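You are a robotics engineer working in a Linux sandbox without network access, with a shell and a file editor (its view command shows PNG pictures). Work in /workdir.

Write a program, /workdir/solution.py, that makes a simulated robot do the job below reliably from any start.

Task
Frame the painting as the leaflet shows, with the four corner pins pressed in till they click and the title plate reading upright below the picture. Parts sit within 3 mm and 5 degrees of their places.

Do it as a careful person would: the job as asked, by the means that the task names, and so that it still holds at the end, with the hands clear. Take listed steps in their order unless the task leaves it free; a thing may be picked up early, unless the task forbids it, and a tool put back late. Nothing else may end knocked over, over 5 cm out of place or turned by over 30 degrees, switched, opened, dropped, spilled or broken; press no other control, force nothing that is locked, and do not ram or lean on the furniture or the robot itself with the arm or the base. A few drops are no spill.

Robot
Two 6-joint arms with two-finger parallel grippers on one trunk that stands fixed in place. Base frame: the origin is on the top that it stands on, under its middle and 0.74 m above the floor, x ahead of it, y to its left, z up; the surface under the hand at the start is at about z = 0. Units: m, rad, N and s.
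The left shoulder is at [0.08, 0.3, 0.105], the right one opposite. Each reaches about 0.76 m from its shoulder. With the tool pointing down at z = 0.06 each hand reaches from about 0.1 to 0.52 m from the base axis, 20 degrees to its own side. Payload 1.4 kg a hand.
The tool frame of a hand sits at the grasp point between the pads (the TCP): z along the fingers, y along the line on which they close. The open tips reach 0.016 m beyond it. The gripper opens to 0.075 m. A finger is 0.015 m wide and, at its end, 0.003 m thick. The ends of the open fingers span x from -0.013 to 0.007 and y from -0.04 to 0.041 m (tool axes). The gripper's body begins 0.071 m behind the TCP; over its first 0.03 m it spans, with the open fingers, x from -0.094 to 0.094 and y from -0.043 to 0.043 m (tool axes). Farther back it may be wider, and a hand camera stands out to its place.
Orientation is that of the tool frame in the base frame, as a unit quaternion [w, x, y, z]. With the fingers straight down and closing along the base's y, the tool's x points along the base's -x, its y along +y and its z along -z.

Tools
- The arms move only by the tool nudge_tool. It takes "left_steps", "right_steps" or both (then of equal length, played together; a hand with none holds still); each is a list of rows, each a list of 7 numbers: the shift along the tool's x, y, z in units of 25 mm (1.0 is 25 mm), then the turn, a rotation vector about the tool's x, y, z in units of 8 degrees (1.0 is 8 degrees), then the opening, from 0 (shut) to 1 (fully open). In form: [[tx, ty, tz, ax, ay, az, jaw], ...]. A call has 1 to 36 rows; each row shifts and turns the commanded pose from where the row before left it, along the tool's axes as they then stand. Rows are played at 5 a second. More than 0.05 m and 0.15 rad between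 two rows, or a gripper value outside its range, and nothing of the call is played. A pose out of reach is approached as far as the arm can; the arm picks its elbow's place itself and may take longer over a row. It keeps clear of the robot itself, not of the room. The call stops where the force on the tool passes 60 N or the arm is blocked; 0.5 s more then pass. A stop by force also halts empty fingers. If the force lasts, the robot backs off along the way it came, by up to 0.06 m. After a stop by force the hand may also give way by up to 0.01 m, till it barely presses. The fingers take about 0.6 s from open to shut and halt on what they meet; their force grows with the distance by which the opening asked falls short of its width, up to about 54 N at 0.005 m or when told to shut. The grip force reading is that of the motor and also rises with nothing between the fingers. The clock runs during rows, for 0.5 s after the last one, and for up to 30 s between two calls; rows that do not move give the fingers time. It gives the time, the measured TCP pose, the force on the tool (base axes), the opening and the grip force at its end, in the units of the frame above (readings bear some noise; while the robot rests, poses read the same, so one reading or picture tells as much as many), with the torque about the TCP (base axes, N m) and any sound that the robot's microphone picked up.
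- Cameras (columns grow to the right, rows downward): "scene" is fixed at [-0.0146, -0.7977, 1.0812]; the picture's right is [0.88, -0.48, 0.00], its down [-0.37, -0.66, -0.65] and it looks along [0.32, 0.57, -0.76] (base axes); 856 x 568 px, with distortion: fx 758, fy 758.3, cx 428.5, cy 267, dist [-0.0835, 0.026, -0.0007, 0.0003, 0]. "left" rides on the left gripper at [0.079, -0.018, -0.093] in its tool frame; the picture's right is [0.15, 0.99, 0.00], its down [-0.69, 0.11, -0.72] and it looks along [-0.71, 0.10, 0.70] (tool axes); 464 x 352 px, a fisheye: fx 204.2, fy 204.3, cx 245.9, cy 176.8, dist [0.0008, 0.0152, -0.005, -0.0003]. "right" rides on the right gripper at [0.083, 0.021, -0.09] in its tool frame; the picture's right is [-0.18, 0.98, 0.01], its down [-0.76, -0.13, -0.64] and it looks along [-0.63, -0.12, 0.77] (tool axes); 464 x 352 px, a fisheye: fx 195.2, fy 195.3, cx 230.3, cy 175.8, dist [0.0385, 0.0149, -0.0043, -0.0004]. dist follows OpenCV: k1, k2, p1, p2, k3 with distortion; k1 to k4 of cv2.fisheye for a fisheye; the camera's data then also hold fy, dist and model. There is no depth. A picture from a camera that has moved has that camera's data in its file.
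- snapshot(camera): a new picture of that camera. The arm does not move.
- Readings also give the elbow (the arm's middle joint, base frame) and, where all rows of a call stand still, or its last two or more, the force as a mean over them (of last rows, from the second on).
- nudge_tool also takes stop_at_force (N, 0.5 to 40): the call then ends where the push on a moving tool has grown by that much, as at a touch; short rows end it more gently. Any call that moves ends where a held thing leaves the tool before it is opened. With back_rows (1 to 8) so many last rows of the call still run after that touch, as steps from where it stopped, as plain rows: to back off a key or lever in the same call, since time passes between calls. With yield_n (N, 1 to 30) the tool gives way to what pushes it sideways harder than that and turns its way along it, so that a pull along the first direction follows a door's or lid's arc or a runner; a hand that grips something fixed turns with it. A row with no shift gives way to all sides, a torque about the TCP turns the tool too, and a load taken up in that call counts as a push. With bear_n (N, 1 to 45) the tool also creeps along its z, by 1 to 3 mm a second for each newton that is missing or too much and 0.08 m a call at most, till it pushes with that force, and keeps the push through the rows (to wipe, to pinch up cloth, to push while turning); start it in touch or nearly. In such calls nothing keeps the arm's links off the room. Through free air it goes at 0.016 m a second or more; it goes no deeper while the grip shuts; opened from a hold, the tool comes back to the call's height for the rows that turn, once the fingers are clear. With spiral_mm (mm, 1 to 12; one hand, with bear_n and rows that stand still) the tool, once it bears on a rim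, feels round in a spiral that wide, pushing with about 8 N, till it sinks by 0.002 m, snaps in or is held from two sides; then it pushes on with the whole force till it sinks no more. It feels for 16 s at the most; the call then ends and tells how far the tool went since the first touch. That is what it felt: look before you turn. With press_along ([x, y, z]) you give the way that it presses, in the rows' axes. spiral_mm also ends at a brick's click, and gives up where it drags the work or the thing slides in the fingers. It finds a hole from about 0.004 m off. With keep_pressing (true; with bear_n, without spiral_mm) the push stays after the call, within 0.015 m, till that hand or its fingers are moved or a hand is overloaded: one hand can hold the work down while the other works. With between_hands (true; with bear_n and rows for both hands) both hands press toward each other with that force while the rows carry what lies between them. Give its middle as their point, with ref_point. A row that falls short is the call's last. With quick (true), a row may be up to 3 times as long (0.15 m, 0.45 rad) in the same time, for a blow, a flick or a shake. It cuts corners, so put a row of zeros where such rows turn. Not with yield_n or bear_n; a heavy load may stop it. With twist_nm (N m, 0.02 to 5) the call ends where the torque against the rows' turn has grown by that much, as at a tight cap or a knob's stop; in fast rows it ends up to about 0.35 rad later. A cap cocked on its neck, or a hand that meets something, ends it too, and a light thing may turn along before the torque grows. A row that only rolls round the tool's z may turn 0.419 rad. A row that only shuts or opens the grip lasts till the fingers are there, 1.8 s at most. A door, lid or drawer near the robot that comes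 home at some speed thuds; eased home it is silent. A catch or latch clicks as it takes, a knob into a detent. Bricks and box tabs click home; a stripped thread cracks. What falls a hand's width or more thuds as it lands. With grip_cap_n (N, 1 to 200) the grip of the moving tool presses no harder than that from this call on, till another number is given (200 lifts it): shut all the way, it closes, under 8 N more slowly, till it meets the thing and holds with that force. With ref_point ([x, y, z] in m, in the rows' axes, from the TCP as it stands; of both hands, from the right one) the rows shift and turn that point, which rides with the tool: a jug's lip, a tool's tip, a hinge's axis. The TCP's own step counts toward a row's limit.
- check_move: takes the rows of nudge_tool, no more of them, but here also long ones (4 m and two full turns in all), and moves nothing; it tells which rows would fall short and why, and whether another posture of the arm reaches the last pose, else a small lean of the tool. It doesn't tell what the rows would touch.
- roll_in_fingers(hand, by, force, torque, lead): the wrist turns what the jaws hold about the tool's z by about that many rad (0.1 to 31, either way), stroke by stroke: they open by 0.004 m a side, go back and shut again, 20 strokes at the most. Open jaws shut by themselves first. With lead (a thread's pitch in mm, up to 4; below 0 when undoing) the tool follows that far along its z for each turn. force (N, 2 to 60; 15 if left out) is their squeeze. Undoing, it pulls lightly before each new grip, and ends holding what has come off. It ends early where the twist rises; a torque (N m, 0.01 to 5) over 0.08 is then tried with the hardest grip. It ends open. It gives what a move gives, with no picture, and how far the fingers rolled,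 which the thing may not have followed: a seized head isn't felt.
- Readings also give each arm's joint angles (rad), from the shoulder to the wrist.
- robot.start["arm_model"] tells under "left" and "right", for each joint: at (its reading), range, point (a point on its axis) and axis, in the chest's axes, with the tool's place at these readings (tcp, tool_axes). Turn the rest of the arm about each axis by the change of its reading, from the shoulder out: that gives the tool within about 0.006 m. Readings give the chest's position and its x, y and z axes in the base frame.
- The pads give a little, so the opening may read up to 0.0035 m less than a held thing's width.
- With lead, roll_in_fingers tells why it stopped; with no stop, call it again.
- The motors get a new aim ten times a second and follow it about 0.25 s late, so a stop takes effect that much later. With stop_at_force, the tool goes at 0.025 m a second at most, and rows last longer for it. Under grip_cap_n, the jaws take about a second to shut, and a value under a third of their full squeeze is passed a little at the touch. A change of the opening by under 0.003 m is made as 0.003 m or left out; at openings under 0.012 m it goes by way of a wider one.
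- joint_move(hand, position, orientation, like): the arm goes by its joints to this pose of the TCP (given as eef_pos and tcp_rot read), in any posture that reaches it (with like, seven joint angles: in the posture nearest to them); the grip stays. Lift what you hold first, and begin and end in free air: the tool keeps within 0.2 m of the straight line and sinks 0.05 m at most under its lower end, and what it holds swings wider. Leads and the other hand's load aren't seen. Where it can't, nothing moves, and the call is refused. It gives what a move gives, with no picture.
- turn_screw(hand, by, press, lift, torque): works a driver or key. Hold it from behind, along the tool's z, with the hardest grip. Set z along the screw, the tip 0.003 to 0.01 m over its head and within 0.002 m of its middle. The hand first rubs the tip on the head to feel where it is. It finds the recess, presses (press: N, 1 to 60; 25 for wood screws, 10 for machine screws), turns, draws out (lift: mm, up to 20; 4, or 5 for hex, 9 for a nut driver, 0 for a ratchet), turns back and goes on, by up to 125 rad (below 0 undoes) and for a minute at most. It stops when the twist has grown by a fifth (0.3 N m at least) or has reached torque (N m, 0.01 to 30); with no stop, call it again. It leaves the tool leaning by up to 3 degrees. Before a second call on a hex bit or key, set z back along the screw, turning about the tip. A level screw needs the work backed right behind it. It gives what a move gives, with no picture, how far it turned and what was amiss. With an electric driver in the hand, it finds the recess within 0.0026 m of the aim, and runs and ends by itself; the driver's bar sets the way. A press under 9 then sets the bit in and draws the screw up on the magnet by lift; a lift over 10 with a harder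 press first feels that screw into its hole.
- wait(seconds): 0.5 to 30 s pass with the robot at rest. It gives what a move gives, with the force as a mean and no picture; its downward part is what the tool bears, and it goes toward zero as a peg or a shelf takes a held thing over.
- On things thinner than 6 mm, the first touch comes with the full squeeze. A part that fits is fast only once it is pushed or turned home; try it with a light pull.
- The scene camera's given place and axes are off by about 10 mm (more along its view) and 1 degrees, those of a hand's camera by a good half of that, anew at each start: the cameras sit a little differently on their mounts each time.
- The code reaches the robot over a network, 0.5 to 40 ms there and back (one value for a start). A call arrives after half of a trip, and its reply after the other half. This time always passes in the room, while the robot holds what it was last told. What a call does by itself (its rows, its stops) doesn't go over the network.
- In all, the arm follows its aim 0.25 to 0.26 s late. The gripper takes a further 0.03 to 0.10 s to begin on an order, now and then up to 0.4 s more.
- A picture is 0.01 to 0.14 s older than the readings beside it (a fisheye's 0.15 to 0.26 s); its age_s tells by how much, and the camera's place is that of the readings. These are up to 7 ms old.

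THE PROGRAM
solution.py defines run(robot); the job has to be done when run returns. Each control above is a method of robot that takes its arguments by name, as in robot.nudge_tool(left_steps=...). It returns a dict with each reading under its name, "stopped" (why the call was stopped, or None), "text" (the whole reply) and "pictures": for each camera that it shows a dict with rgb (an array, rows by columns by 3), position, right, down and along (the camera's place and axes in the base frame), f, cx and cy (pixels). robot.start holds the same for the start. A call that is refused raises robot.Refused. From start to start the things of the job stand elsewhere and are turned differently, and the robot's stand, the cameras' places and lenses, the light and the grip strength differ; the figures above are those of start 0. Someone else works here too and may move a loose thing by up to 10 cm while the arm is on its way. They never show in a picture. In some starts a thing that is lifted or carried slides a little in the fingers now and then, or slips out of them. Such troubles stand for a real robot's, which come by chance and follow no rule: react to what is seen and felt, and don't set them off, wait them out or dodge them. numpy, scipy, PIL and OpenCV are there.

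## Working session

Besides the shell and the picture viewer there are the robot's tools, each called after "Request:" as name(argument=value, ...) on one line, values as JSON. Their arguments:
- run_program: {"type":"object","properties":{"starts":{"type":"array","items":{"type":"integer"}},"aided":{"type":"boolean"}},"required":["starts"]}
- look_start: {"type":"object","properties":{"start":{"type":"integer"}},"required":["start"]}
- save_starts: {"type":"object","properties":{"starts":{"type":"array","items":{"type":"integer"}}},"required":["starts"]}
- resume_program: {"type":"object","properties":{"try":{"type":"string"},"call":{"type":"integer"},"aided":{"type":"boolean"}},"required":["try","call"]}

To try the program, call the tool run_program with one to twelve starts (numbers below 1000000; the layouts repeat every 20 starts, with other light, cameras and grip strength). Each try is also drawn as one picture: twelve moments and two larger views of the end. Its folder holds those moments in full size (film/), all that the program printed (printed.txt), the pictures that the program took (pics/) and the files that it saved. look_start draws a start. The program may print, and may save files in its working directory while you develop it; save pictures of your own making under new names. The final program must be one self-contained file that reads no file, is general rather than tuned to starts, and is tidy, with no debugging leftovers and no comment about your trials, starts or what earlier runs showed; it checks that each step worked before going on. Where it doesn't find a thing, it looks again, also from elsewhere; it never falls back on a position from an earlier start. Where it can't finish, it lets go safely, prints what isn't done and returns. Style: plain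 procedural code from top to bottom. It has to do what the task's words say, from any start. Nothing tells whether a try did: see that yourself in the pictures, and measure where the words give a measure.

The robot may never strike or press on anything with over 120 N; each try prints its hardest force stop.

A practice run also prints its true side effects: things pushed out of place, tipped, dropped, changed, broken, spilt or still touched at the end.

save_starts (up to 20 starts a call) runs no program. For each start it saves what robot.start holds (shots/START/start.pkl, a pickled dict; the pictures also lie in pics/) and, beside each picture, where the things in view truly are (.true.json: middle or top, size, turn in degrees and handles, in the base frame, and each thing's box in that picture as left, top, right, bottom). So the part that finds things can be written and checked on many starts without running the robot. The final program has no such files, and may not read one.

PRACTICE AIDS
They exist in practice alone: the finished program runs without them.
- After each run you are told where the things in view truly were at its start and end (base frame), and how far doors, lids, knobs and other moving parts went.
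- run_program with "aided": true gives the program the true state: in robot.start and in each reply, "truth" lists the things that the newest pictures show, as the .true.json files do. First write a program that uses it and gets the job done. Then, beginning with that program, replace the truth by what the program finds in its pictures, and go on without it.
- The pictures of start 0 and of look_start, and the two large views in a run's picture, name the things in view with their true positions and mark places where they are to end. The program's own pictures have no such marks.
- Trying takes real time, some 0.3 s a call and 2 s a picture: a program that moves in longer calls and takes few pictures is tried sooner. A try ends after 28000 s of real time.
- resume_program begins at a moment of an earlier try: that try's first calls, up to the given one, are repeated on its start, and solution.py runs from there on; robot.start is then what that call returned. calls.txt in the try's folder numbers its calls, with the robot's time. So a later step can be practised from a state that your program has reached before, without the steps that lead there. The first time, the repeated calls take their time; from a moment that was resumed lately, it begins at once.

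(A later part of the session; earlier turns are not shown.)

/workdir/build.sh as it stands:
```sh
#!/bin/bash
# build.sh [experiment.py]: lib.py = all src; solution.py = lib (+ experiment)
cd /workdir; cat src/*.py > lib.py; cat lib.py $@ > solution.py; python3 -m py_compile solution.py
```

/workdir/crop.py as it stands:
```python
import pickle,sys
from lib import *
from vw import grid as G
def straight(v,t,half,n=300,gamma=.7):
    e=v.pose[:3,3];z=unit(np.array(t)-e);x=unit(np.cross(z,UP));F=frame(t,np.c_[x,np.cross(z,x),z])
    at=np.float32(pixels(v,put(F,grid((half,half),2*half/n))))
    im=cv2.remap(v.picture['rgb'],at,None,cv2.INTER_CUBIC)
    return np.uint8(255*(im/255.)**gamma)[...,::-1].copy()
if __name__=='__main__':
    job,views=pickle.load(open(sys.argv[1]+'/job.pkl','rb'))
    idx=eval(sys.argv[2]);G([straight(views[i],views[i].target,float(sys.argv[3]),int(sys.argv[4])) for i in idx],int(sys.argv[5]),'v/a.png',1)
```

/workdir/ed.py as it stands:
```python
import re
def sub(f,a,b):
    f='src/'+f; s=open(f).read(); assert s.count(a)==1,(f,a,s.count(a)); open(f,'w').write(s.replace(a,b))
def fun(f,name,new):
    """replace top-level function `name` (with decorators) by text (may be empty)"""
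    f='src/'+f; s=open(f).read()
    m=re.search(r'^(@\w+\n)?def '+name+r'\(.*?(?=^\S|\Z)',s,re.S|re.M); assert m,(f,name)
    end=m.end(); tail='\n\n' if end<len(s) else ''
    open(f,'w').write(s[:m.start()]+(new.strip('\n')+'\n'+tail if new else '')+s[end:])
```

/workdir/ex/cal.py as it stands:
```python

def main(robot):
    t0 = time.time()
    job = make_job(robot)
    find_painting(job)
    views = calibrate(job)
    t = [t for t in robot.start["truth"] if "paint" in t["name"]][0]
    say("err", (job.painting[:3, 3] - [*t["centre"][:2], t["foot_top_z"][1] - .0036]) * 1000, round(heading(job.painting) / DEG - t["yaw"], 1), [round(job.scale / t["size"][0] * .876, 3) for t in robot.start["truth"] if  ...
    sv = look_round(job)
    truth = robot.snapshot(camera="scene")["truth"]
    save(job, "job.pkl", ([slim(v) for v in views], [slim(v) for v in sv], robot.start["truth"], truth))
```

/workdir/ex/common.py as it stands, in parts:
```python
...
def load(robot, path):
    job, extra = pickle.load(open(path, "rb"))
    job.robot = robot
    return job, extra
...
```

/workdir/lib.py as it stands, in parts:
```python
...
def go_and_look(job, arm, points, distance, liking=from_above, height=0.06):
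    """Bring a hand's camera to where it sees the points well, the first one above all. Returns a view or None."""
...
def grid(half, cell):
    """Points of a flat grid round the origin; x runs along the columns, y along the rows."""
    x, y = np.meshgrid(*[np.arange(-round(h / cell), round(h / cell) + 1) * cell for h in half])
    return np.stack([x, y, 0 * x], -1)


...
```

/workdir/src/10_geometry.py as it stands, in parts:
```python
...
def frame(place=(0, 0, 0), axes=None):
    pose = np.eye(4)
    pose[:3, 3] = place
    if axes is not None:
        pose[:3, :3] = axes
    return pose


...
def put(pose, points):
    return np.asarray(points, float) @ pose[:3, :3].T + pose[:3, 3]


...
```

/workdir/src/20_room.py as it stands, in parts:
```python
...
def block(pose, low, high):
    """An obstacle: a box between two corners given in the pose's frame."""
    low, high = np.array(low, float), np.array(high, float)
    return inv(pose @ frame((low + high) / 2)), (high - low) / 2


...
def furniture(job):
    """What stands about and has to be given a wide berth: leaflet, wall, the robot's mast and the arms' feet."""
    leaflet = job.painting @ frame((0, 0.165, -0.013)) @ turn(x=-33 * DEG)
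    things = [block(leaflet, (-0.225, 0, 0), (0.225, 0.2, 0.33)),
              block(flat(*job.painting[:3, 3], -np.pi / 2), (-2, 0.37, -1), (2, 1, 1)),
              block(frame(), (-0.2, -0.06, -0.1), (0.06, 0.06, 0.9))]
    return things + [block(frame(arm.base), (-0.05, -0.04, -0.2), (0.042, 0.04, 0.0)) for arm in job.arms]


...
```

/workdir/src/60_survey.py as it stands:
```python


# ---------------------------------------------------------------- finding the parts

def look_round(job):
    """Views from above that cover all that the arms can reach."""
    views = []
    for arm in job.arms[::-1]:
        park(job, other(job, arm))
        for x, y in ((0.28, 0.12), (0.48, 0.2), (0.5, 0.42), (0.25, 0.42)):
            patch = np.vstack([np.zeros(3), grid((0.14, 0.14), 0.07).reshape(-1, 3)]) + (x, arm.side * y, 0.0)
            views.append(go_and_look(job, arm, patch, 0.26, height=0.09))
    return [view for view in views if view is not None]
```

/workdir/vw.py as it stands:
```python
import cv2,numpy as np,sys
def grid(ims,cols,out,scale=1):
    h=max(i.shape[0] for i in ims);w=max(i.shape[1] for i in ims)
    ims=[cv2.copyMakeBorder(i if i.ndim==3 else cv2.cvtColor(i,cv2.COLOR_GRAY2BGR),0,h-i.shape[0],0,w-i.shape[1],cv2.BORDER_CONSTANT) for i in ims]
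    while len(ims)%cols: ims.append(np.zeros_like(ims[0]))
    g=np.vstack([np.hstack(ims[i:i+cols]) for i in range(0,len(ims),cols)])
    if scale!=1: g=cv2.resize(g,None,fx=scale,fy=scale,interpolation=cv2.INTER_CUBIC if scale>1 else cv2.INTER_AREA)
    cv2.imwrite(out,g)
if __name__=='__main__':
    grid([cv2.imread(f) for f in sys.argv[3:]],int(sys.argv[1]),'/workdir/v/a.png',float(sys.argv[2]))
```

Request:
run_program(starts=[0,1,15,19], aided=true)

```text
start 0: the program ran to its end; ended at 115 s after 61 calls; force stops 0; side effects: none; picture: runs/015_start0/film.png
truly, at the start (base frame, m): drilled frame rail middle [0.42, 0.071, 0.024], turned 4.0 degrees; long frame rail middle [0.326, 0.29, 0.012], turned 3.0 degrees; short frame rail middle [0.409, -0.163, 0.012], turned -178.0 degrees; short frame rail middle [0.238, -0.25, 0.012], turned -176.0 degrees; title plate middle [0.517, 0.223, 0.011], turned -162.0 degrees; corner pin middle [0.609, -0.211, 0.008], turned 176.0 degrees; corner pin middle [0.332, -0.391, 0.008], turned -36.0 degrees; corner pin middle [0.558, -0.347, 0.012], turned 175.0 degrees; corner pin middle [0.473, -0.375, 0.008], turned -170.0 degrees; mounted painting middle [0.403, 0.045, 0.01], turned -88.0 degrees; framing board middle [0.403, 0.046, 0.016], turned -88.0 degrees; framing leaflet middle [0.675, 0.053, 0.132], turned -89.0 degrees
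truly, at the end (base frame, m): drilled frame rail middle [0.42, 0.071, 0.024], turned 4.0 degrees; long frame rail middle [0.326, 0.29, 0.012], turned 3.0 degrees; short frame rail middle [0.409, -0.163, 0.012], turned -178.0 degrees; short frame rail middle [0.238, -0.25, 0.012], turned -176.0 degrees; title plate middle [0.517, 0.223, 0.011], turned -162.0 degrees; corner pin middle [0.611, -0.174, 0.008], turned 176.0 degrees; corner pin middle [0.332, -0.391, 0.008], turned -36.0 degrees; corner pin middle [0.558, -0.347, 0.012], turned 175.0 degrees; corner pin middle [0.473, -0.375, 0.008], turned -170.0 degrees

start 1: the program ran to its end; ended at 117 s after 61 calls; force stops 0; side effects: none; picture: runs/015_start1/film.png
truly, at the start (base frame, m): drilled frame rail middle [0.265, 0.232, 0.004], turned 1.0 degrees; long frame rail middle [0.363, 0.164, 0.004], turned 173.0 degrees; short frame rail middle [0.38, -0.28, 0.004], turned -177.0 degrees; short frame rail middle [0.247, -0.47, 0.004], turned -99.0 degrees; title plate middle [0.272, 0.331, 0.002], turned 153.0 degrees; corner pin middle [0.484, -0.392, 0.004], turned 89.0 degrees; corner pin middle [0.352, -0.362, 0.004], turned -63.0 degrees; corner pin middle [0.515, -0.461, 0.004], turned 100.0 degrees; corner pin middle [0.348, -0.488, 0.004], turned -178.0 degrees; framing board middle [0.371, -0.074, 0.008], turned -87.0 degrees; mounted painting middle [0.371, -0.074, 0.002], turned -87.0 degrees; framing leaflet middle [0.634, -0.062, 0.116], turned -87.0 degrees
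truly, at the end (base frame, m): drilled frame rail middle [0.265, 0.232, 0.004], turned 1.0 degrees; long frame rail middle [0.363, 0.164, 0.004], turned 173.0 degrees; short frame rail middle [0.38, -0.28, 0.004], turned -177.0 degrees; short frame rail middle [0.247, -0.47, 0.004], turned -99.0 degrees; title plate middle [0.272, 0.331, 0.002], turned 153.0 degrees; corner pin middle [0.484, -0.392, 0.004], turned 89.0 degrees; corner pin middle [0.352, -0.362, 0.004], turned -63.0 degrees; corner pin middle [0.515, -0.461, 0.004], turned 100.0 degrees; corner pin middle [0.348, -0.488, 0.004], turned -178.0 degrees; framing board middle [0.371, -0.074, 0.008], turned -87.0 degrees; mounted painting middle [0.371, -0.074, 0.002], turned -87.0 degrees

start 15: the program ran to its end; ended at 112 s after 61 calls; force stops 0; side effects: none; picture: runs/015_start15/film.png
truly, at the start (base frame, m): drilled frame rail middle [0.502, 0.576, 0.008], turned -5.0 degrees; long frame rail middle [0.429, 0.517, 0.008], turned 176.0 degrees; short frame rail middle [0.398, 0.076, 0.008], turned 171.0 degrees; short frame rail middle [0.219, -0.121, 0.006], turned 142.0 degrees; title plate middle [0.432, 0.476, 0.008], turned 3.0 degrees; corner pin middle [0.524, 0.116, 0.008], turned 173.0 degrees; corner pin middle [0.557, 0.047, 0.008], turned 5.0 degrees; corner pin middle [0.429, -0.117, 0.008], turned -153.0 degrees; corner pin middle [0.24, 0.098, 0.008], turned -140.0 degrees; mounted painting middle [0.412, 0.297, 0.006], turned -94.0 degrees; framing board middle [0.412, 0.297, 0.012], turned -94.0 degrees
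truly, at the end (base frame, m): drilled frame rail middle [0.502, 0.576, 0.008], turned -5.0 degrees; long frame rail middle [0.429, 0.517, 0.008], turned 176.0 degrees; short frame rail middle [0.398, 0.076, 0.008], turned 171.0 degrees; short frame rail middle [0.219, -0.121, 0.006], turned 142.0 degrees; title plate middle [0.432, 0.476, 0.008], turned 3.0 degrees; corner pin middle [0.524, 0.116, 0.008], turned 173.0 degrees; corner pin middle [0.557, 0.047, 0.008], turned 5.0 degrees; corner pin middle [0.429, -0.117, 0.008], turned -153.0 degrees; corner pin middle [0.24, 0.098, 0.008], turned -140.0 degrees; mounted painting middle [0.412, 0.297, 0.006], turned -94.0 degrees; framing board middle [0.412, 0.297, 0.012], turned -94.0 degrees

start 19: the program ran to its end; ended at 133 s after 62 calls; force stops 0; side effects: none; picture: runs/015_start19/film.png
truly, at the start (base frame, m): drilled frame rail middle [0.216, 0.16, 0.008], turned -174.0 degrees; long frame rail middle [0.351, 0.268, 0.008], turned 5.0 degrees; short frame rail middle [0.462, -0.272, 0.008], turned 89.0 degrees; short frame rail middle [0.497, -0.441, 0.008], turned -174.0 degrees; title plate middle [0.321, 0.372, 0.007], turned -119.0 degrees; corner pin middle [0.175, -0.148, 0.007], turned -118.0 degrees; corner pin middle [0.318, -0.23, 0.007], turned 154.0 degrees; corner pin middle [0.171, -0.463, 0.007], turned 122.0 degrees; corner pin middle [0.413, -0.212, 0.007], turned -22.0 degrees; framing board middle [0.309, -0.033, 0.012], turned -86.0 degrees; mounted painting middle [0.309, -0.033, 0.005], turned -86.0 degrees; framing leaflet middle [0.572, -0.015, 0.122], turned -86.0 degrees
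truly, at the end (base frame, m): drilled frame rail middle [0.216, 0.16, 0.008], turned -174.0 degrees; long frame rail middle [0.351, 0.268, 0.008], turned 5.0 degrees; short frame rail middle [0.462, -0.272, 0.008], turned 89.0 degrees; short frame rail middle [0.497, -0.441, 0.008], turned -174.0 degrees; title plate middle [0.321, 0.372, 0.007], turned -119.0 degrees; corner pin middle [0.318, -0.23, 0.007], turned 154.0 degrees; corner pin middle [0.171, -0.463, 0.007], turned 122.0 degrees; corner pin middle [0.413, -0.212, 0.007], turned -22.0 degrees; framing board middle [0.309, -0.033, 0.012], turned -86.0 degrees; mounted painting middle [0.309, -0.033, 0.005], turned -86.0 degrees; book middle [0.47, 0.794, 0.241], turned -86.0 degrees
```

```bash
cd /workdir && for R in $(ls -d runs/* | tail -4); do echo $R; cat $R/out.txt | cut -c1-250; tail -1 $R/calls.txt; done
```

```text
runs/015_start0
err [1.9934 0.0646 1.6803] 0.1 [np.float64(0.992)] n 14 rms 0.68 231 61
61 115.0 s snapshot
runs/015_start1
err [ 1.6046 -1.5209  2.2645] -0.1 [np.float64(0.997)] n 19 rms 0.64 297 59
61 116.8 s snapshot
runs/015_start15
err [ 2.211  -0.7839 -0.0825] -0.8 [np.float64(0.994)] n 17 rms 1.07 208 56
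61 112.2 s snapshot
runs/015_start19
err [ 0.8725 -0.104   0.0235] -0.0 [np.float64(0.996)] n 20 rms 0.66 300 60
62 133.1 s snapshot
```

```bash
cd /workdir
cat > t15.py <<'EOF'
from crop import *
job,(cv,sv,t0,t1)=pickle.load(open(sys.argv[1]+'/job.pkl','rb'));ims=[]
for v in sv:
    im=v.picture['rgb'][...,::-1].copy();cs,_=cv2.findContours(v.clear,cv2.RETR_LIST,cv2.CHAIN_APPROX_NONE);cv2.drawContours(im,cs,-1,(0,0,255),1);ims.append(im);print(v.pose[:3,3].round(2),end=' ')
G(ims,4,'v/a.png',.8)
EOF
python3 t15.py runs/015_start0
```

```text
[ 0.27 -0.13  0.27] [ 0.39 -0.28  0.28] [ 0.41 -0.45  0.26] [ 0.26 -0.39  0.27] [0.28 0.23 0.27] [0.43 0.23 0.26] [0.52 0.4  0.24] [0.22 0.39 0.26] 
```

View /workdir/v/a.png

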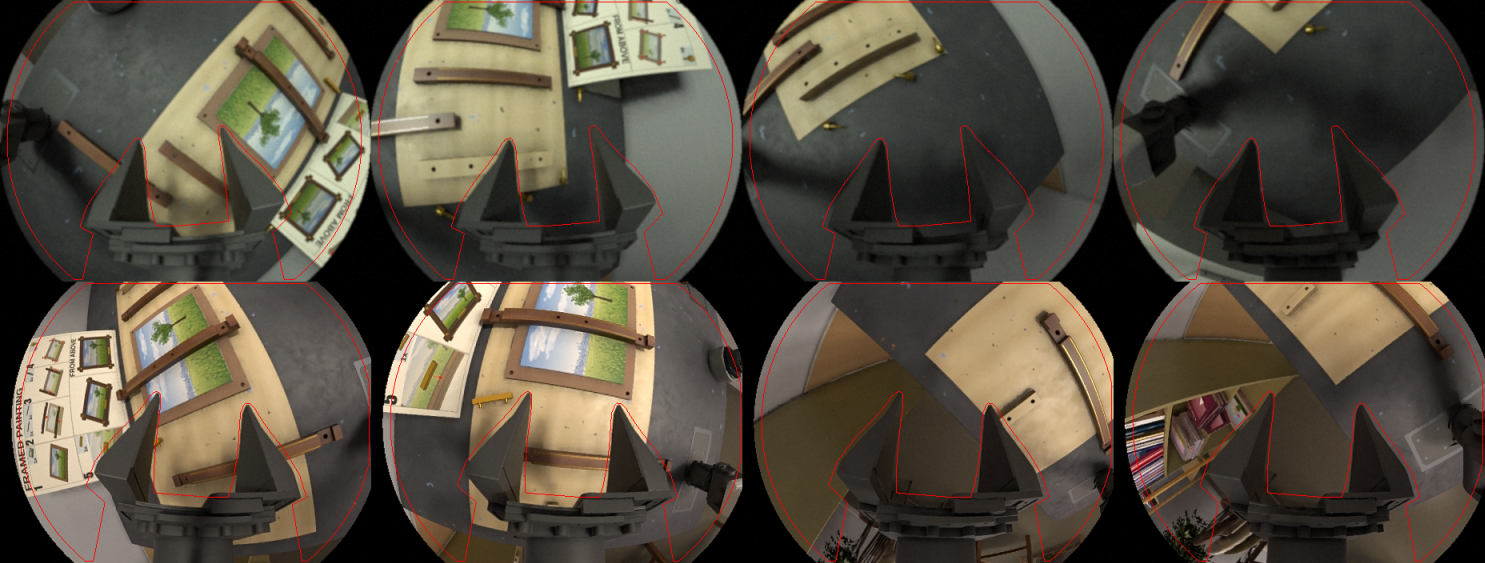

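```bash
cd /workdir && python3 - <<'EOF'
from ed import *
sub('60_survey.py','''((0.28, 0.12), (0.48, 0.2), (0.5, 0.42), (0.25, 0.42)):
            patch = np.vstack([np.zeros(3), grid((0.14, 0.14), 0.07).reshape(-1, 3)]) + (x, arm.side * y, 0.0)
            views.append(go_and_look(job, arm, patch, 0.26, height=0.09))''','''((0.17, -0.14), (0.2, 0.08), (0.38, 0.1), (0.38, -0.12)):
            patch = np.vstack([np.zeros(3), grid((0.14, 0.14), 0.07).reshape(-1, 3)]) + (-arm.side * x, y, 0.0)
            views.append(go_and_look(job, arm, put(job.painting, patch), 0.26, height=0.09))''')
sub('20_room.py','''              block(frame(), (-0.2''','''              block(job.painting, (-1, -0.3, -1), (-0.62, 1, 1)),
              block(frame(), (-0.2''')
sub('20_room.py','leaflet, wall, the','leaflet, wall, shelves, the')
EOF
./build.sh ex/common.py ex/cal.py
```

```text
(no output)
```

Request:
run_program(starts=[2,3,4,5,6,7,8,9], aided=true)

```text
start 2: the program ran to its end; ended at 114 s after 61 calls; force stops 0; side effects: none; picture: runs/016_start2/film.png
truly, at the start (base frame, m): drilled frame rail middle [0.421, 0.276, 0.012], turned 174.0 degrees; long frame rail middle [0.412, 0.228, 0.012], turned 170.0 degrees; short frame rail middle [0.232, -0.174, 0.012], turned -9.0 degrees; short frame rail middle [0.365, -0.277, 0.012], turned 175.0 degrees; title plate middle [0.316, 0.34, 0.011], turned -10.0 degrees; corner pin middle [0.22, -0.387, 0.011], turned 140.0 degrees; corner pin middle [0.42, -0.403, 0.011], turned -23.0 degrees; corner pin middle [0.445, -0.323, 0.011], turned 137.0 degrees; corner pin middle [0.235, -0.348, 0.011], turned 42.0 degrees; framing board middle [0.392, -0.001, 0.015], turned -96.0 degrees; mounted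 painting middle [0.392, -0.001, 0.009], turned -96.0 degrees; framing leaflet middle [0.66, -0.031, 0.122], turned -96.0 degrees
truly, at the end (base frame, m): drilled frame rail middle [0.421, 0.276, 0.012], turned 174.0 degrees; long frame rail middle [0.412, 0.228, 0.012], turned 170.0 degrees; short frame rail middle [0.232, -0.174, 0.012], turned -9.0 degrees; short frame rail middle [0.365, -0.277, 0.012], turned 175.0 degrees; title plate middle [0.316, 0.34, 0.011], turned -10.0 degrees; corner pin middle [0.22, -0.387, 0.011], turned 140.0 degrees; corner pin middle [0.42, -0.403, 0.011], turned -23.0 degrees; corner pin middle [0.445, -0.323, 0.011], turned 137.0 degrees; corner pin middle [0.235, -0.348, 0.011], turned 42.0 degrees; framing board middle [0.392, -0.001, 0.015], turned -96.0 degrees

start 3: the program ran to its end; ended at 0 s after 2 calls; force stops 0; side effects: none; picture: runs/016_start3/film.png
truly, at the start (base frame, m): drilled frame rail middle [0.359, 0.25, 0.008], turned 2.0 degrees; long frame rail middle [0.472, 0.341, 0.008], turned -3.0 degrees; short frame rail middle [0.378, -0.168, 0.008], turned -177.0 degrees; short frame rail middle [0.56, -0.376, 0.004], turned 84.0 degrees; title plate middle [0.441, 0.424, 0.007], turned -17.0 degrees; corner pin middle [0.41, -0.263, 0.007], turned 6.0 degrees; corner pin middle [0.427, -0.352, 0.007], turned -157.0 degrees; corner pin middle [0.294, -0.404, 0.003], turned 112.0 degrees; corner pin middle [0.285, -0.231, 0.007], turned 15.0 degrees; mounted painting middle [0.369, 0.036, 0.005], turned -87.0 degrees; framing board middle [0.369, 0.036, 0.011], turned -87.0 degrees; framing leaflet middle [0.63, 0.066, 0.12], turned -88.0 degrees
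truly, at the end (base frame, m): drilled frame rail middle [0.359, 0.25, 0.008], turned 2.0 degrees; long frame rail middle [0.472, 0.341, 0.008], turned -3.0 degrees; short frame rail middle [0.378, -0.168, 0.008], turned -177.0 degrees; short frame rail middle [0.56, -0.376, 0.004], turned 84.0 degrees; title plate middle [0.441, 0.424, 0.007], turned -17.0 degrees; corner pin middle [0.41, -0.263, 0.007], turned 6.0 degrees; corner pin middle [0.427, -0.352, 0.007], turned -157.0 degrees; corner pin middle [0.294, -0.404, 0.003], turned 112.0 degrees; corner pin middle [0.285, -0.231, 0.007], turned 15.0 degrees; mounted painting middle [0.369, 0.036, 0.005], turned -87.0 degrees; framing board middle [0.369, 0.036, 0.011], turned -87.0 degrees; framing leaflet middle [0.63, 0.066, 0.12], turned -88.0 degrees

start 4: the program ran to its end; ended at 118 s after 61 calls; force stops 0; side effects: none; picture: runs/016_start4/film.png
truly, at the start (base frame, m): drilled frame rail middle [0.346, 0.382, 0.009], turned -179.0 degrees; long frame rail middle [0.274, 0.312, 0.009], turned 2.0 degrees; short frame rail middle [0.316, -0.114, 0.009], turned -179.0 degrees; short frame rail middle [0.506, -0.178, 0.009], turned 19.0 degrees; title plate middle [0.42, 0.47, 0.009], turned 26.0 degrees; corner pin middle [0.367, -0.222, 0.009], turned -17.0 degrees; corner pin middle [0.378, -0.321, 0.005], turned 38.0 degrees; corner pin middle [0.231, -0.335, 0.005], turned -165.0 degrees; corner pin middle [0.506, -0.297, 0.009], turned 13.0 degrees; mounted painting middle [0.355, 0.106, 0.007], turned -87.0 degrees; framing board middle [0.355, 0.106, 0.013], turned -87.0 degrees; framing leaflet middle [0.618, 0.121, 0.122], turned -87.0 degrees
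truly, at the end (base frame, m): drilled frame rail middle [0.346, 0.382, 0.009], turned -179.0 degrees; long frame rail middle [0.274, 0.312, 0.009], turned 2.0 degrees; short frame rail middle [0.316, -0.114, 0.009], turned -179.0 degrees; short frame rail middle [0.506, -0.178, 0.009], turned 19.0 degrees; title plate middle [0.42, 0.47, 0.009], turned 26.0 degrees; corner pin middle [0.367, -0.222, 0.009], turned -17.0 degrees; corner pin middle [0.378, -0.321, 0.005], turned 38.0 degrees; corner pin middle [0.231, -0.335, 0.005], turned -165.0 degrees; corner pin middle [0.506, -0.297, 0.009], turned 13.0 degrees

start 5: the program ran to its end; ended at 115 s after 61 calls; force stops 0; side effects: none; picture: runs/016_start5/film.png
truly, at the start (base frame, m): drilled frame rail middle [0.3, 0.179, 0.003], turned 5.0 degrees; long frame rail middle [0.343, 0.25, 0.003], turned 12.0 degrees; short frame rail middle [0.472, -0.287, 0.003], turned 175.0 degrees; short frame rail middle [0.503, -0.354, 0.003], turned -173.0 degrees; title plate middle [0.289, 0.341, 0.003], turned -109.0 degrees; corner pin middle [0.416, -0.448, 0.003], turned 28.0 degrees; corner pin middle [0.239, -0.371, -0.001], turned -153.0 degrees; corner pin middle [0.349, -0.38, 0.003], turned -39.0 degrees; framing board middle [0.379, -0.043, 0.007], turned -84.0 degrees; mounted painting middle [0.379, -0.043, 0.001], turned -84.0 degrees; framing leaflet middle [0.641, -0.017, 0.113], turned -84.0 degrees
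truly, at the end (base frame, m): drilled frame rail middle [0.3, 0.179, 0.003], turned 5.0 degrees; long frame rail middle [0.343, 0.25, 0.003], turned 12.0 degrees; short frame rail middle [0.472, -0.287, 0.003], turned 175.0 degrees; short frame rail middle [0.503, -0.354, 0.003], turned -173.0 degrees; title plate middle [0.289, 0.341, 0.003], turned -109.0 degrees; corner pin middle [0.416, -0.448, 0.003], turned 28.0 degrees; corner pin middle [0.239, -0.371, -0.001], turned -153.0 degrees; corner pin middle [0.544, -0.42, 0.003], turned -90.0 degrees; corner pin middle [0.349, -0.38, 0.003], turned -39.0 degrees; framing board middle [0.379, -0.043, 0.007], turned -84.0 degrees; mounted painting middle [0.379, -0.043, 0.001], turned -84.0 degrees

start 6: the program ran to its end; ended at 117 s after 61 calls; force stops 0; side effects: none; picture: runs/016_start6/film.png
truly, at the start (base frame, m): drilled frame rail middle [0.353, 0.298, 0.004], turned 5.0 degrees; long frame rail middle [0.376, 0.23, 0.004], turned -168.0 degrees; short frame rail middle [0.309, -0.257, 0.004], turned 1.0 degrees; short frame rail middle [0.276, -0.416, 0.004], turned -113.0 degrees; title plate middle [0.297, 0.347, 0.004], turned 167.0 degrees; corner pin middle [0.572, -0.485, 0.0], turned -83.0 degrees; corner pin middle [0.633, -0.388, 0.0], turned 170.0 degrees; corner pin middle [0.444, -0.306, 0.004], turned -18.0 degrees; corner pin middle [0.382, -0.318, 0.003], turned 18.0 degrees; mounted painting middle [0.394, -0.005, 0.002], turned -84.0 degrees; framing board middle [0.394, -0.005, 0.008], turned -84.0 degrees; framing leaflet middle [0.657, 0.023, 0.119], turned -84.0 degrees
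truly, at the end (base frame, m): drilled frame rail middle [0.353, 0.298, 0.004], turned 5.0 degrees; long frame rail middle [0.376, 0.23, 0.004], turned -168.0 degrees; short frame rail middle [0.309, -0.257, 0.004], turned 1.0 degrees; short frame rail middle [0.276, -0.416, 0.004], turned -113.0 degrees; title plate middle [0.297, 0.347, 0.004], turned 167.0 degrees; corner pin middle [0.572, -0.485, 0.0], turned -83.0 degrees; corner pin middle [0.633, -0.388, 0.0], turned 170.0 degrees; corner pin middle [0.444, -0.306, 0.004], turned -18.0 degrees; corner pin middle [0.382, -0.318, 0.003], turned 18.0 degrees; framing board middle [0.394, -0.005, 0.008], turned -84.0 degrees

start 7: the program ran to its end; ended at 116 s after 61 calls; force stops 0; side effects: none; picture: runs/016_start7/film.png
truly, at the start (base frame, m): drilled frame rail middle [0.28, 0.37, 0.01], turned -2.0 degrees; long frame rail middle [0.29, 0.299, 0.01], turned 9.0 degrees; short frame rail middle [0.247, -0.155, 0.01], turned -170.0 degrees; short frame rail middle [0.321, -0.224, 0.01], turned -174.0 degrees; title plate middle [0.319, 0.476, 0.01], turned 31.0 degrees; corner pin middle [0.467, -0.171, 0.009], turned 108.0 degrees; corner pin middle [0.514, -0.254, 0.006], turned -38.0 degrees; corner pin middle [0.507, -0.341, 0.006], turned 159.0 degrees; corner pin middle [0.467, -0.368, 0.006], turned 72.0 degrees; framing leaflet middle [0.565, 0.081, 0.122], turned -86.0 degrees; mounted painting middle [0.303, 0.062, 0.008], turned -86.0 degrees; framing board middle [0.303, 0.062, 0.014], turned -86.0 degrees
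truly, at the end (base frame, m): drilled frame rail middle [0.28, 0.37, 0.01], turned -2.0 degrees; long frame rail middle [0.29, 0.299, 0.01], turned 9.0 degrees; short frame rail middle [0.247, -0.155, 0.01], turned -170.0 degrees; short frame rail middle [0.321, -0.224, 0.01], turned -174.0 degrees; title plate middle [0.319, 0.476, 0.01], turned 31.0 degrees; corner pin middle [0.467, -0.171, 0.009], turned 108.0 degrees; corner pin middle [0.514, -0.254, 0.006], turned -38.0 degrees; corner pin middle [0.507, -0.341, 0.006], turned 159.0 degrees; corner pin middle [0.467, -0.368, 0.006], turned 72.0 degrees

start 8: the program ran to its end; ended at 120 s after 62 calls; force stops 0; side effects: none; picture: runs/016_start8/film.png
truly, at the start (base frame, m): drilled frame rail middle [0.438, 0.261, 0.007], turned 166.0 degrees; long frame rail middle [0.42, 0.204, 0.007], turned 174.0 degrees; short frame rail middle [0.379, -0.212, 0.007], turned 174.0 degrees; short frame rail middle [0.404, -0.303, 0.007], turned -177.0 degrees; title plate middle [0.505, 0.346, 0.006], turned 128.0 degrees; corner pin middle [0.28, -0.405, 0.006], turned -50.0 degrees; corner pin middle [0.456, -0.178, 0.006], turned 10.0 degrees; corner pin middle [0.207, -0.231, 0.003], turned 48.0 degrees; corner pin middle [0.422, -0.474, 0.003], turned -77.0 degrees; framing board middle [0.399, -0.009, 0.011], turned -96.0 degrees; mounted painting middle [0.399, -0.009, 0.005], turned -96.0 degrees; framing leaflet middle [0.661, -0.035, 0.119], turned -96.0 degrees
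truly, at the end (base frame, m): drilled frame rail middle [0.438, 0.261, 0.007], turned 166.0 degrees; long frame rail middle [0.42, 0.204, 0.007], turned 174.0 degrees; short frame rail middle [0.379, -0.212, 0.007], turned 174.0 degrees; short frame rail middle [0.404, -0.303, 0.007], turned -177.0 degrees; title plate middle [0.505, 0.346, 0.006], turned 128.0 degrees; corner pin middle [0.28, -0.405, 0.006], turned -50.0 degrees; corner pin middle [0.456, -0.178, 0.006], turned 10.0 degrees; corner pin middle [0.207, -0.231, 0.003], turned 48.0 degrees; corner pin middle [0.42, -0.474, 0.003], turned -77.0 degrees; framing board middle [0.399, -0.009, 0.011], turned -96.0 degrees; mounted painting middle [0.399, -0.009, 0.005], turned -96.0 degrees

start 9: the program ran to its end; ended at 131 s after 62 calls; force stops 0; side effects: none; picture: runs/016_start9/film.png
truly, at the start (base frame, m): drilled frame rail middle [0.383, 0.301, 0.01], turned 170.0 degrees; long frame rail middle [0.389, 0.21, 0.01], turned 177.0 degrees; short frame rail middle [0.369, -0.232, 0.01], turned 177.0 degrees; short frame rail middle [0.46, -0.347, 0.01], turned -179.0 degrees; title plate middle [0.435, 0.359, 0.012], turned -18.0 degrees; corner pin middle [0.378, -0.42, 0.009], turned -75.0 degrees; corner pin middle [0.233, -0.378, 0.009], turned -103.0 degrees; corner pin middle [0.588, -0.418, 0.006], turned -5.0 degrees; corner pin middle [0.256, -0.189, 0.009], turned -94.0 degrees; framing board middle [0.379, -0.016, 0.014], turned -93.0 degrees; mounted painting middle [0.379, -0.016, 0.007], turned -93.0 degrees; framing leaflet middle [0.642, -0.028, 0.125], turned -93.0 degrees
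truly, at the end (base frame, m): drilled frame rail middle [0.383, 0.301, 0.01], turned 170.0 degrees; long frame rail middle [0.363, 0.15, 0.01], turned 178.0 degrees; short frame rail middle [0.369, -0.232, 0.01], turned 177.0 degrees; short frame rail middle [0.46, -0.347, 0.01], turned -179.0 degrees; title plate middle [0.435, 0.359, 0.012], turned -18.0 degrees; corner pin middle [0.382, -0.418, 0.009], turned 14.0 degrees; corner pin middle [0.241, -0.366, 0.009], turned -14.0 degrees; corner pin middle [0.592, -0.375, 0.005], turned -5.0 degrees; corner pin middle [0.262, -0.174, 0.009], turned -5.0 degrees; framing board middle [0.379, -0.016, 0.014], turned -93.0 degrees; mounted painting middle [0.379, -0.016, 0.007], turned -93.0 degrees
```

Request:
run_program(starts=[10,11,12,13,14,16,17,18,20], aided=true)

```text
start 10: the program ran to its end; ended at 115 s after 61 calls; force stops 0; side effects: none; picture: runs/017_start10/film.png
truly, at the start (base frame, m): drilled frame rail middle [0.379, 0.231, 0.012], turned -4.0 degrees; long frame rail middle [0.384, 0.15, 0.012], turned 179.0 degrees; short frame rail middle [0.379, -0.274, 0.012], turned 179.0 degrees; short frame rail middle [0.46, -0.504, 0.011], turned -153.0 degrees; title plate middle [0.458, 0.263, 0.011], turned 4.0 degrees; corner pin middle [0.461, -0.379, 0.011], turned -71.0 degrees; corner pin middle [0.212, -0.116, 0.008], turned -1.0 degrees; corner pin middle [0.155, -0.166, 0.008], turned 178.0 degrees; corner pin middle [0.282, -0.497, 0.008], turned -50.0 degrees; framing board middle [0.381, -0.066, 0.016], turned -91.0 degrees; mounted painting middle [0.381, -0.066, 0.01], turned -91.0 degrees; framing leaflet middle [0.646, -0.07, 0.13], turned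 -91.0 degrees
truly, at the end (base frame, m): drilled frame rail middle [0.379, 0.231, 0.012], turned -4.0 degrees; long frame rail middle [0.384, 0.15, 0.012], turned 179.0 degrees; short frame rail middle [0.379, -0.274, 0.012], turned 179.0 degrees; short frame rail middle [0.46, -0.504, 0.011], turned -153.0 degrees; title plate middle [0.458, 0.263, 0.011], turned 4.0 degrees; corner pin middle [0.461, -0.379, 0.011], turned -71.0 degrees; corner pin middle [0.212, -0.116, 0.008], turned -1.0 degrees; corner pin middle [0.155, -0.166, 0.008], turned 178.0 degrees; corner pin middle [0.282, -0.497, 0.008], turned -50.0 degrees; framing board middle [0.381, -0.066, 0.016], turned -91.0 degrees; mounted painting middle [0.381, -0.066, 0.01], turned -91.0 degrees

start 11: the program ran to its end; ended at 131 s after 63 calls; force stops 0; side effects: none; picture: runs/017_start11/film.png
truly, at the start (base frame, m): drilled frame rail middle [0.349, 0.335, 0.008], turned 7.0 degrees; long frame rail middle [0.349, 0.402, 0.008], turned 8.0 degrees; short frame rail middle [0.2, -0.083, 0.008], turned 156.0 degrees; short frame rail middle [0.5, -0.159, 0.008], turned 160.0 degrees; title plate middle [0.398, 0.483, 0.007], turned -110.0 degrees; corner pin middle [0.44, -0.322, 0.007], turned 40.0 degrees; corner pin middle [0.344, -0.123, 0.007], turned 52.0 degrees; corner pin middle [0.462, -0.086, 0.007], turned 20.0 degrees; corner pin middle [0.349, -0.326, 0.007], turned -168.0 degrees; mounted painting middle [0.346, 0.102, 0.005], turned -88.0 degrees; framing board middle [0.346, 0.102, 0.012], turned -88.0 degrees; framing leaflet middle [0.616, 0.111, 0.128], turned -88.0 degrees
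truly, at the end (base frame, m): drilled frame rail middle [0.349, 0.335, 0.008], turned 7.0 degrees; long frame rail middle [0.349, 0.402, 0.008], turned 8.0 degrees; short frame rail middle [0.2, -0.083, 0.008], turned 156.0 degrees; short frame rail middle [0.5, -0.159, 0.008], turned 160.0 degrees; title plate middle [0.398, 0.483, 0.007], turned -110.0 degrees; corner pin middle [0.44, -0.322, 0.007], turned 40.0 degrees; corner pin middle [0.344, -0.123, 0.007], turned 52.0 degrees; corner pin middle [0.484, -0.122, 0.007], turned 20.0 degrees; corner pin middle [0.349, -0.326, 0.007], turned -168.0 degrees

start 12: the program ran to its end; ended at 0 s after 2 calls; force stops 0; side effects: none; picture: runs/017_start12/film.png
truly, at the start (base frame, m): drilled frame rail middle [0.251, 0.166, 0.007], turned 178.0 degrees; long frame rail middle [0.481, 0.232, 0.007], turned 157.0 degrees; short frame rail middle [0.339, -0.257, 0.007], turned 175.0 degrees; short frame rail middle [0.276, -0.294, 0.007], turned 172.0 degrees; title plate middle [0.362, 0.41, 0.002], turned 168.0 degrees; corner pin middle [0.191, -0.328, 0.006], turned 93.0 degrees; corner pin middle [0.235, -0.428, 0.006], turned -11.0 degrees; corner pin middle [0.18, -0.398, 0.006], turned 149.0 degrees; corner pin middle [0.282, -0.195, 0.006], turned -97.0 degrees; framing board middle [0.35, -0.032, 0.011], turned -93.0 degrees; mounted painting middle [0.35, -0.032, 0.004], turned -93.0 degrees; framing leaflet middle [0.614, -0.045, 0.12], turned -93.0 degrees
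truly, at the end (base frame, m): drilled frame rail middle [0.251, 0.166, 0.007], turned 178.0 degrees; long frame rail middle [0.481, 0.232, 0.007], turned 157.0 degrees; short frame rail middle [0.339, -0.257, 0.007], turned 175.0 degrees; short frame rail middle [0.276, -0.294, 0.007], turned 172.0 degrees; title plate middle [0.362, 0.41, 0.002], turned 168.0 degrees; corner pin middle [0.191, -0.328, 0.006], turned 93.0 degrees; corner pin middle [0.235, -0.428, 0.006], turned -11.0 degrees; corner pin middle [0.18, -0.398, 0.006], turned 149.0 degrees; corner pin middle [0.282, -0.195, 0.006], turned -97.0 degrees; framing board middle [0.35, -0.032, 0.011], turned -93.0 degrees; mounted painting middle [0.35, -0.032, 0.004], turned -93.0 degrees; framing leaflet middle [0.614, -0.045, 0.12], turned -93.0 degrees

start 13: the program ran to its end; ended at 0 s after 2 calls; force stops 0; side effects: none; picture: runs/017_start13/film.png
truly, at the start (base frame, m): drilled frame rail middle [0.41, 0.274, 0.004], turned 172.0 degrees; long frame rail middle [0.396, 0.23, 0.004], turned 174.0 degrees; short frame rail middle [0.357, -0.191, 0.004], turned 173.0 degrees; short frame rail middle [0.31, -0.305, 0.004], turned -8.0 degrees; title plate middle [0.381, 0.383, 0.003], turned -88.0 degrees; corner pin middle [0.502, -0.408, -0.001], turned -171.0 degrees; corner pin middle [0.26, -0.43, -0.001], turned 154.0 degrees; corner pin middle [0.212, -0.359, 0.003], turned 135.0 degrees; corner pin middle [0.46, -0.342, 0.003], turned -39.0 degrees; framing board middle [0.387, -0.006, 0.007], turned -97.0 degrees; mounted painting middle [0.387, -0.006, 0.001], turned -97.0 degrees; framing leaflet middle [0.652, -0.03, 0.119], turned -96.0 degrees
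truly, at the end (base frame, m): drilled frame rail middle [0.41, 0.274, 0.004], turned 172.0 degrees; long frame rail middle [0.396, 0.23, 0.004], turned 174.0 degrees; short frame rail middle [0.357, -0.191, 0.004], turned 173.0 degrees; short frame rail middle [0.31, -0.305, 0.004], turned -8.0 degrees; title plate middle [0.381, 0.383, 0.003], turned -88.0 degrees; corner pin middle [0.502, -0.408, -0.001], turned -171.0 degrees; corner pin middle [0.26, -0.43, -0.001], turned 154.0 degrees; corner pin middle [0.212, -0.359, 0.003], turned 135.0 degrees; corner pin middle [0.46, -0.342, 0.003], turned -39.0 degrees; framing board middle [0.387, -0.006, 0.007], turned -97.0 degrees; mounted painting middle [0.387, -0.006, 0.001], turned -97.0 degrees; framing leaflet middle [0.652, -0.03, 0.119], turned -96.0 degrees

start 14: the program ran to its end; ended at 0 s after 2 calls; force stops 0; side effects: none; picture: runs/017_start14/film.png
truly, at the start (base frame, m): drilled frame rail middle [0.33, 0.34, 0.009], turned 179.0 degrees; long frame rail middle [0.407, 0.446, 0.009], turned -5.0 degrees; short frame rail middle [0.365, -0.059, 0.009], turned 175.0 degrees; short frame rail middle [0.41, -0.16, 0.009], turned 1.0 degrees; title plate middle [0.502, 0.485, 0.008], turned -175.0 degrees; corner pin middle [0.312, -0.097, 0.008], turned 105.0 degrees; corner pin middle [0.224, -0.16, 0.008], turned -52.0 degrees; corner pin middle [0.429, -0.252, 0.008], turned -95.0 degrees; corner pin middle [0.203, -0.106, 0.008], turned -115.0 degrees; mounted painting middle [0.383, 0.155, 0.006], turned -95.0 degrees; framing board middle [0.383, 0.155, 0.013], turned -95.0 degrees; framing leaflet middle [0.646, 0.133, 0.127], turned -95.0 degrees
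truly, at the end (base frame, m): drilled frame rail middle [0.33, 0.34, 0.009], turned 179.0 degrees; long frame rail middle [0.407, 0.446, 0.009], turned -5.0 degrees; short frame rail middle [0.365, -0.059, 0.009], turned 175.0 degrees; short frame rail middle [0.41, -0.16, 0.009], turned 1.0 degrees; title plate middle [0.502, 0.485, 0.008], turned -175.0 degrees; corner pin middle [0.312, -0.097, 0.008], turned 105.0 degrees; corner pin middle [0.224, -0.16, 0.008], turned -52.0 degrees; corner pin middle [0.429, -0.252, 0.008], turned -95.0 degrees; corner pin middle [0.203, -0.106, 0.008], turned -115.0 degrees; mounted painting middle [0.383, 0.155, 0.006], turned -95.0 degrees; framing board middle [0.383, 0.155, 0.013], turned -95.0 degrees; framing leaflet middle [0.646, 0.133, 0.127], turned -95.0 degrees

start 16: the program ran to its end; ended at 114 s after 61 calls; force stops 0; side effects: none; picture: runs/017_start16/film.png
truly, at the start (base frame, m): drilled frame rail middle [0.476, 0.31, 0.006], turned 180.0 degrees; long frame rail middle [0.375, 0.231, 0.006], turned -178.0 degrees; short frame rail middle [0.396, -0.248, 0.006], turned -180.0 degrees; short frame rail middle [0.442, -0.318, 0.006], turned 3.0 degrees; title plate middle [0.343, 0.361, 0.008], turned 147.0 degrees; corner pin middle [0.276, -0.328, 0.005], turned -36.0 degrees; corner pin middle [0.531, -0.186, 0.006], turned -75.0 degrees; corner pin middle [0.645, -0.4, 0.002], turned -170.0 degrees; corner pin middle [0.318, -0.438, 0.005], turned -17.0 degrees; framing board middle [0.407, -0.017, 0.01], turned -85.0 degrees; mounted painting middle [0.407, -0.017, 0.004], turned -85.0 degrees; framing leaflet middle [0.67, 0.004, 0.119], turned -85.0 degrees
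truly, at the end (base frame, m): drilled frame rail middle [0.476, 0.31, 0.006], turned 180.0 degrees; long frame rail middle [0.375, 0.231, 0.006], turned -178.0 degrees; short frame rail middle [0.396, -0.248, 0.006], turned -180.0 degrees; short frame rail middle [0.442, -0.318, 0.006], turned 3.0 degrees; title plate middle [0.343, 0.361, 0.008], turned 147.0 degrees; corner pin middle [0.276, -0.328, 0.005], turned -36.0 degrees; corner pin middle [0.531, -0.186, 0.006], turned -75.0 degrees; corner pin middle [0.645, -0.401, 0.002], turned -170.0 degrees; corner pin middle [0.318, -0.438, 0.005], turned -17.0 degrees; framing board middle [0.407, -0.017, 0.01], turned -85.0 degrees; mounted painting middle [0.407, -0.017, 0.004], turned -85.0 degrees

start 17: the program ran to its end; ended at 129 s after 63 calls; force stops 0; side effects: none; picture: runs/017_start17/film.png
truly, at the start (base frame, m): drilled frame rail middle [0.335, 0.403, 0.007], turned -179.0 degrees; long frame rail middle [0.35, 0.323, 0.007], turned 2.0 degrees; short frame rail middle [0.209, -0.139, 0.007], turned 10.0 degrees; short frame rail middle [0.439, -0.195, 0.007], turned 6.0 degrees; title plate middle [0.447, 0.45, 0.007], turned 6.0 degrees; corner pin middle [0.223, -0.25, 0.007], turned 111.0 degrees; corner pin middle [0.508, -0.271, 0.007], turned 13.0 degrees; corner pin middle [0.318, -0.332, 0.003], turned 86.0 degrees; corner pin middle [0.451, -0.305, 0.007], turned -20.0 degrees; mounted painting middle [0.361, 0.102, 0.005], turned -87.0 degrees; framing board middle [0.361, 0.102, 0.011], turned -87.0 degrees; framing leaflet middle [0.624, 0.115, 0.119], turned -87.0 degrees
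truly, at the end (base frame, m): drilled frame rail middle [0.335, 0.403, 0.007], turned -179.0 degrees; long frame rail middle [0.35, 0.323, 0.007], turned 2.0 degrees; short frame rail middle [0.209, -0.139, 0.007], turned 10.0 degrees; short frame rail middle [0.439, -0.195, 0.007], turned 6.0 degrees; title plate middle [0.447, 0.45, 0.007], turned 6.0 degrees; corner pin middle [0.223, -0.25, 0.007], turned 111.0 degrees; corner pin middle [0.508, -0.271, 0.007], turned 13.0 degrees; corner pin middle [0.318, -0.332, 0.003], turned 86.0 degrees; corner pin middle [0.451, -0.305, 0.007], turned -20.0 degrees

start 18: the program ran to its end; ended at 111 s after 61 calls; force stops 0; side effects: none; picture: runs/017_start18/film.png
truly, at the start (base frame, m): drilled frame rail middle [0.381, 0.27, 0.011], turned -5.0 degrees; long frame rail middle [0.371, 0.197, 0.011], turned 177.0 degrees; short frame rail middle [0.242, -0.231, 0.011], turned 6.0 degrees; short frame rail middle [0.344, -0.3, 0.011], turned 175.0 degrees; title plate middle [0.349, 0.367, 0.011], turned -66.0 degrees; corner pin middle [0.167, -0.344, 0.007], turned -172.0 degrees; corner pin middle [0.393, -0.239, 0.011], turned -61.0 degrees; corner pin middle [0.495, -0.091, 0.011], turned 72.0 degrees; corner pin middle [0.222, -0.426, 0.011], turned -130.0 degrees; framing board middle [0.359, -0.019, 0.015], turned -93.0 degrees; mounted painting middle [0.359, -0.019, 0.009], turned -93.0 degrees; framing leaflet middle [0.623, -0.034, 0.126], turned -93.0 degrees
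truly, at the end (base frame, m): drilled frame rail middle [0.381, 0.27, 0.011], turned -5.0 degrees; long frame rail middle [0.371, 0.197, 0.011], turned 177.0 degrees; short frame rail middle [0.242, -0.231, 0.011], turned 6.0 degrees; short frame rail middle [0.344, -0.3, 0.011], turned 175.0 degrees; title plate middle [0.349, 0.367, 0.011], turned -66.0 degrees; corner pin middle [0.167, -0.344, 0.007], turned -172.0 degrees; corner pin middle [0.393, -0.239, 0.011], turned -61.0 degrees; corner pin middle [0.495, -0.091, 0.011], turned 72.0 degrees; corner pin middle [0.222, -0.426, 0.011], turned -130.0 degrees; framing board middle [0.359, -0.019, 0.015], turned -93.0 degrees; mounted painting middle [0.359, -0.019, 0.009], turned -93.0 degrees

start 20: the program ran to its end; ended at 0 s after 2 calls; force stops 0; side effects: none; picture: runs/017_start20/film.png
truly, at the start (base frame, m): drilled frame rail middle [0.468, -0.065, 0.027], turned -73.0 degrees; long frame rail middle [0.326, 0.291, 0.012], turned 3.0 degrees; short frame rail middle [0.412, -0.168, 0.012], turned -1.0 degrees; short frame rail middle [0.238, -0.248, 0.012], turned -175.0 degrees; title plate middle [0.53, 0.176, 0.012], turned 119.0 degrees; corner pin middle [0.629, -0.208, 0.008], turned -4.0 degrees; corner pin middle [0.332, -0.391, 0.008], turned -36.0 degrees; corner pin middle [0.561, -0.347, 0.012], turned -5.0 degrees; corner pin middle [0.474, -0.376, 0.008], turned 145.0 degrees; mounted painting middle [0.403, 0.046, 0.01], turned -88.0 degrees; framing board middle [0.403, 0.046, 0.016], turned -88.0 degrees; framing leaflet middle [0.672, 0.054, 0.132], turned -89.0 degrees
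truly, at the end (base frame, m): drilled frame rail middle [0.468, -0.065, 0.027], turned -73.0 degrees; long frame rail middle [0.326, 0.291, 0.012], turned 3.0 degrees; short frame rail middle [0.412, -0.168, 0.012], turned -1.0 degrees; short frame rail middle [0.238, -0.248, 0.012], turned -175.0 degrees; title plate middle [0.53, 0.176, 0.012], turned 119.0 degrees; corner pin middle [0.629, -0.208, 0.008], turned -4.0 degrees; corner pin middle [0.332, -0.391, 0.008], turned -36.0 degrees; corner pin middle [0.561, -0.347, 0.012], turned -5.0 degrees; corner pin middle [0.474, -0.376, 0.008], turned 145.0 degrees; mounted painting middle [0.403, 0.046, 0.01], turned -88.0 degrees; framing board middle [0.403, 0.046, 0.016], turned -88.0 degrees; framing leaflet middle [0.672, 0.054, 0.132], turned -89.0 degrees
```

```bash
cd /workdir && for R in $(ls -d runs/* | tail -17); do echo $R $(tail -1 $R/out.txt | cut -c1-250; tail -1 $R/calls.txt); done
```

```text
runs/016_start2 err [ 2.8642 -0.6827 1.9507] -0.4 [np.float64(0.996)] n 20 rms 0.77 356 66 61 113.7 s snapshot
runs/016_start3 1 0.1 s snapshot
runs/016_start4 err [ 1.3993 -0.7778 2.0554] 0.3 [np.float64(0.998)] n 20 rms 0.69 311 67 61 118.3 s snapshot
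runs/016_start5 err [ 1.6944 -1.0304 1.8849] -0.4 [np.float64(0.992)] n 17 rms 0.75 303 65 61 114.8 s snapshot
runs/016_start6 err [ 2.3148 -0.4027 1.4159] 0.0 [np.float64(0.997)] n 19 rms 0.75 272 66 61 116.8 s snapshot
runs/016_start7 err [ 2.185 -0.4758 1.5732] 0.2 [np.float64(0.998)] n 19 rms 0.73 309 64 61 116.1 s snapshot
runs/016_start8 err [2.4663 1.2065 3.0486] 0.2 [np.float64(0.996)] n 18 rms 0.8 193 64 62 119.8 s snapshot
runs/016_start9 err [1.2833 0.3525 1.4514] 0.7 [np.float64(1.0)] n 19 rms 0.8 303 67 62 130.9 s snapshot
runs/017_start10 err [ 0.968 -0.3185 0.9539] 0.1 [np.float64(0.999)] n 16 rms 0.57 259 59 61 114.5 s snapshot
runs/017_start11 err [ 2.0601 -0.3656 0.5209] 0.4 [np.float64(1.001)] n 18 rms 0.75 225 79 63 130.9 s snapshot
runs/017_start12 1 0.0 s snapshot
runs/017_start13 1 0.0 s snapshot
runs/017_start14 1 0.0 s snapshot
runs/017_start16 err [ 3.3129 -0.8725 1.6186] -0.3 [np.float64(0.999)] n 19 rms 0.85 335 61 61 114.0 s snapshot
runs/017_start17 err [ 1.5509 -0.8761 1.9491] 0.1 [np.float64(0.998)] n 20 rms 0.69 292 64 63 129.2 s snapshot
runs/017_start18 err [3.5132 0.2316 0.2905] -0.1 [np.float64(0.99)] n 18 rms 0.71 290 59 61 111.4 s snapshot
runs/017_start20 1 0.0 s snapshot
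```

```bash
cd /workdir && for R in 016_start3 017_start12 017_start13 017_start14 017_start20; do tail -5 runs/$R/out.txt | cut -c1-200; done
```

```text
           ~~~~~~~~~~~~^^
Refused: 1.0013333333333334 is not a number from 0 to 1

           ~~~~~~~~~~~~^^
Refused: 1.0013333333333334 is not a number from 0 to 1

           ~~~~~~~~~~~~^^
Refused: 1.0013333333333334 is not a number from 0 to 1

           ~~~~~~~~~~~~^^
Refused: 1.0026666666666668 is not a number from 0 to 1

           ~~~~~~~~~~~~^^
Refused: 1.0013333333333334 is not a number from 0 to 1
```

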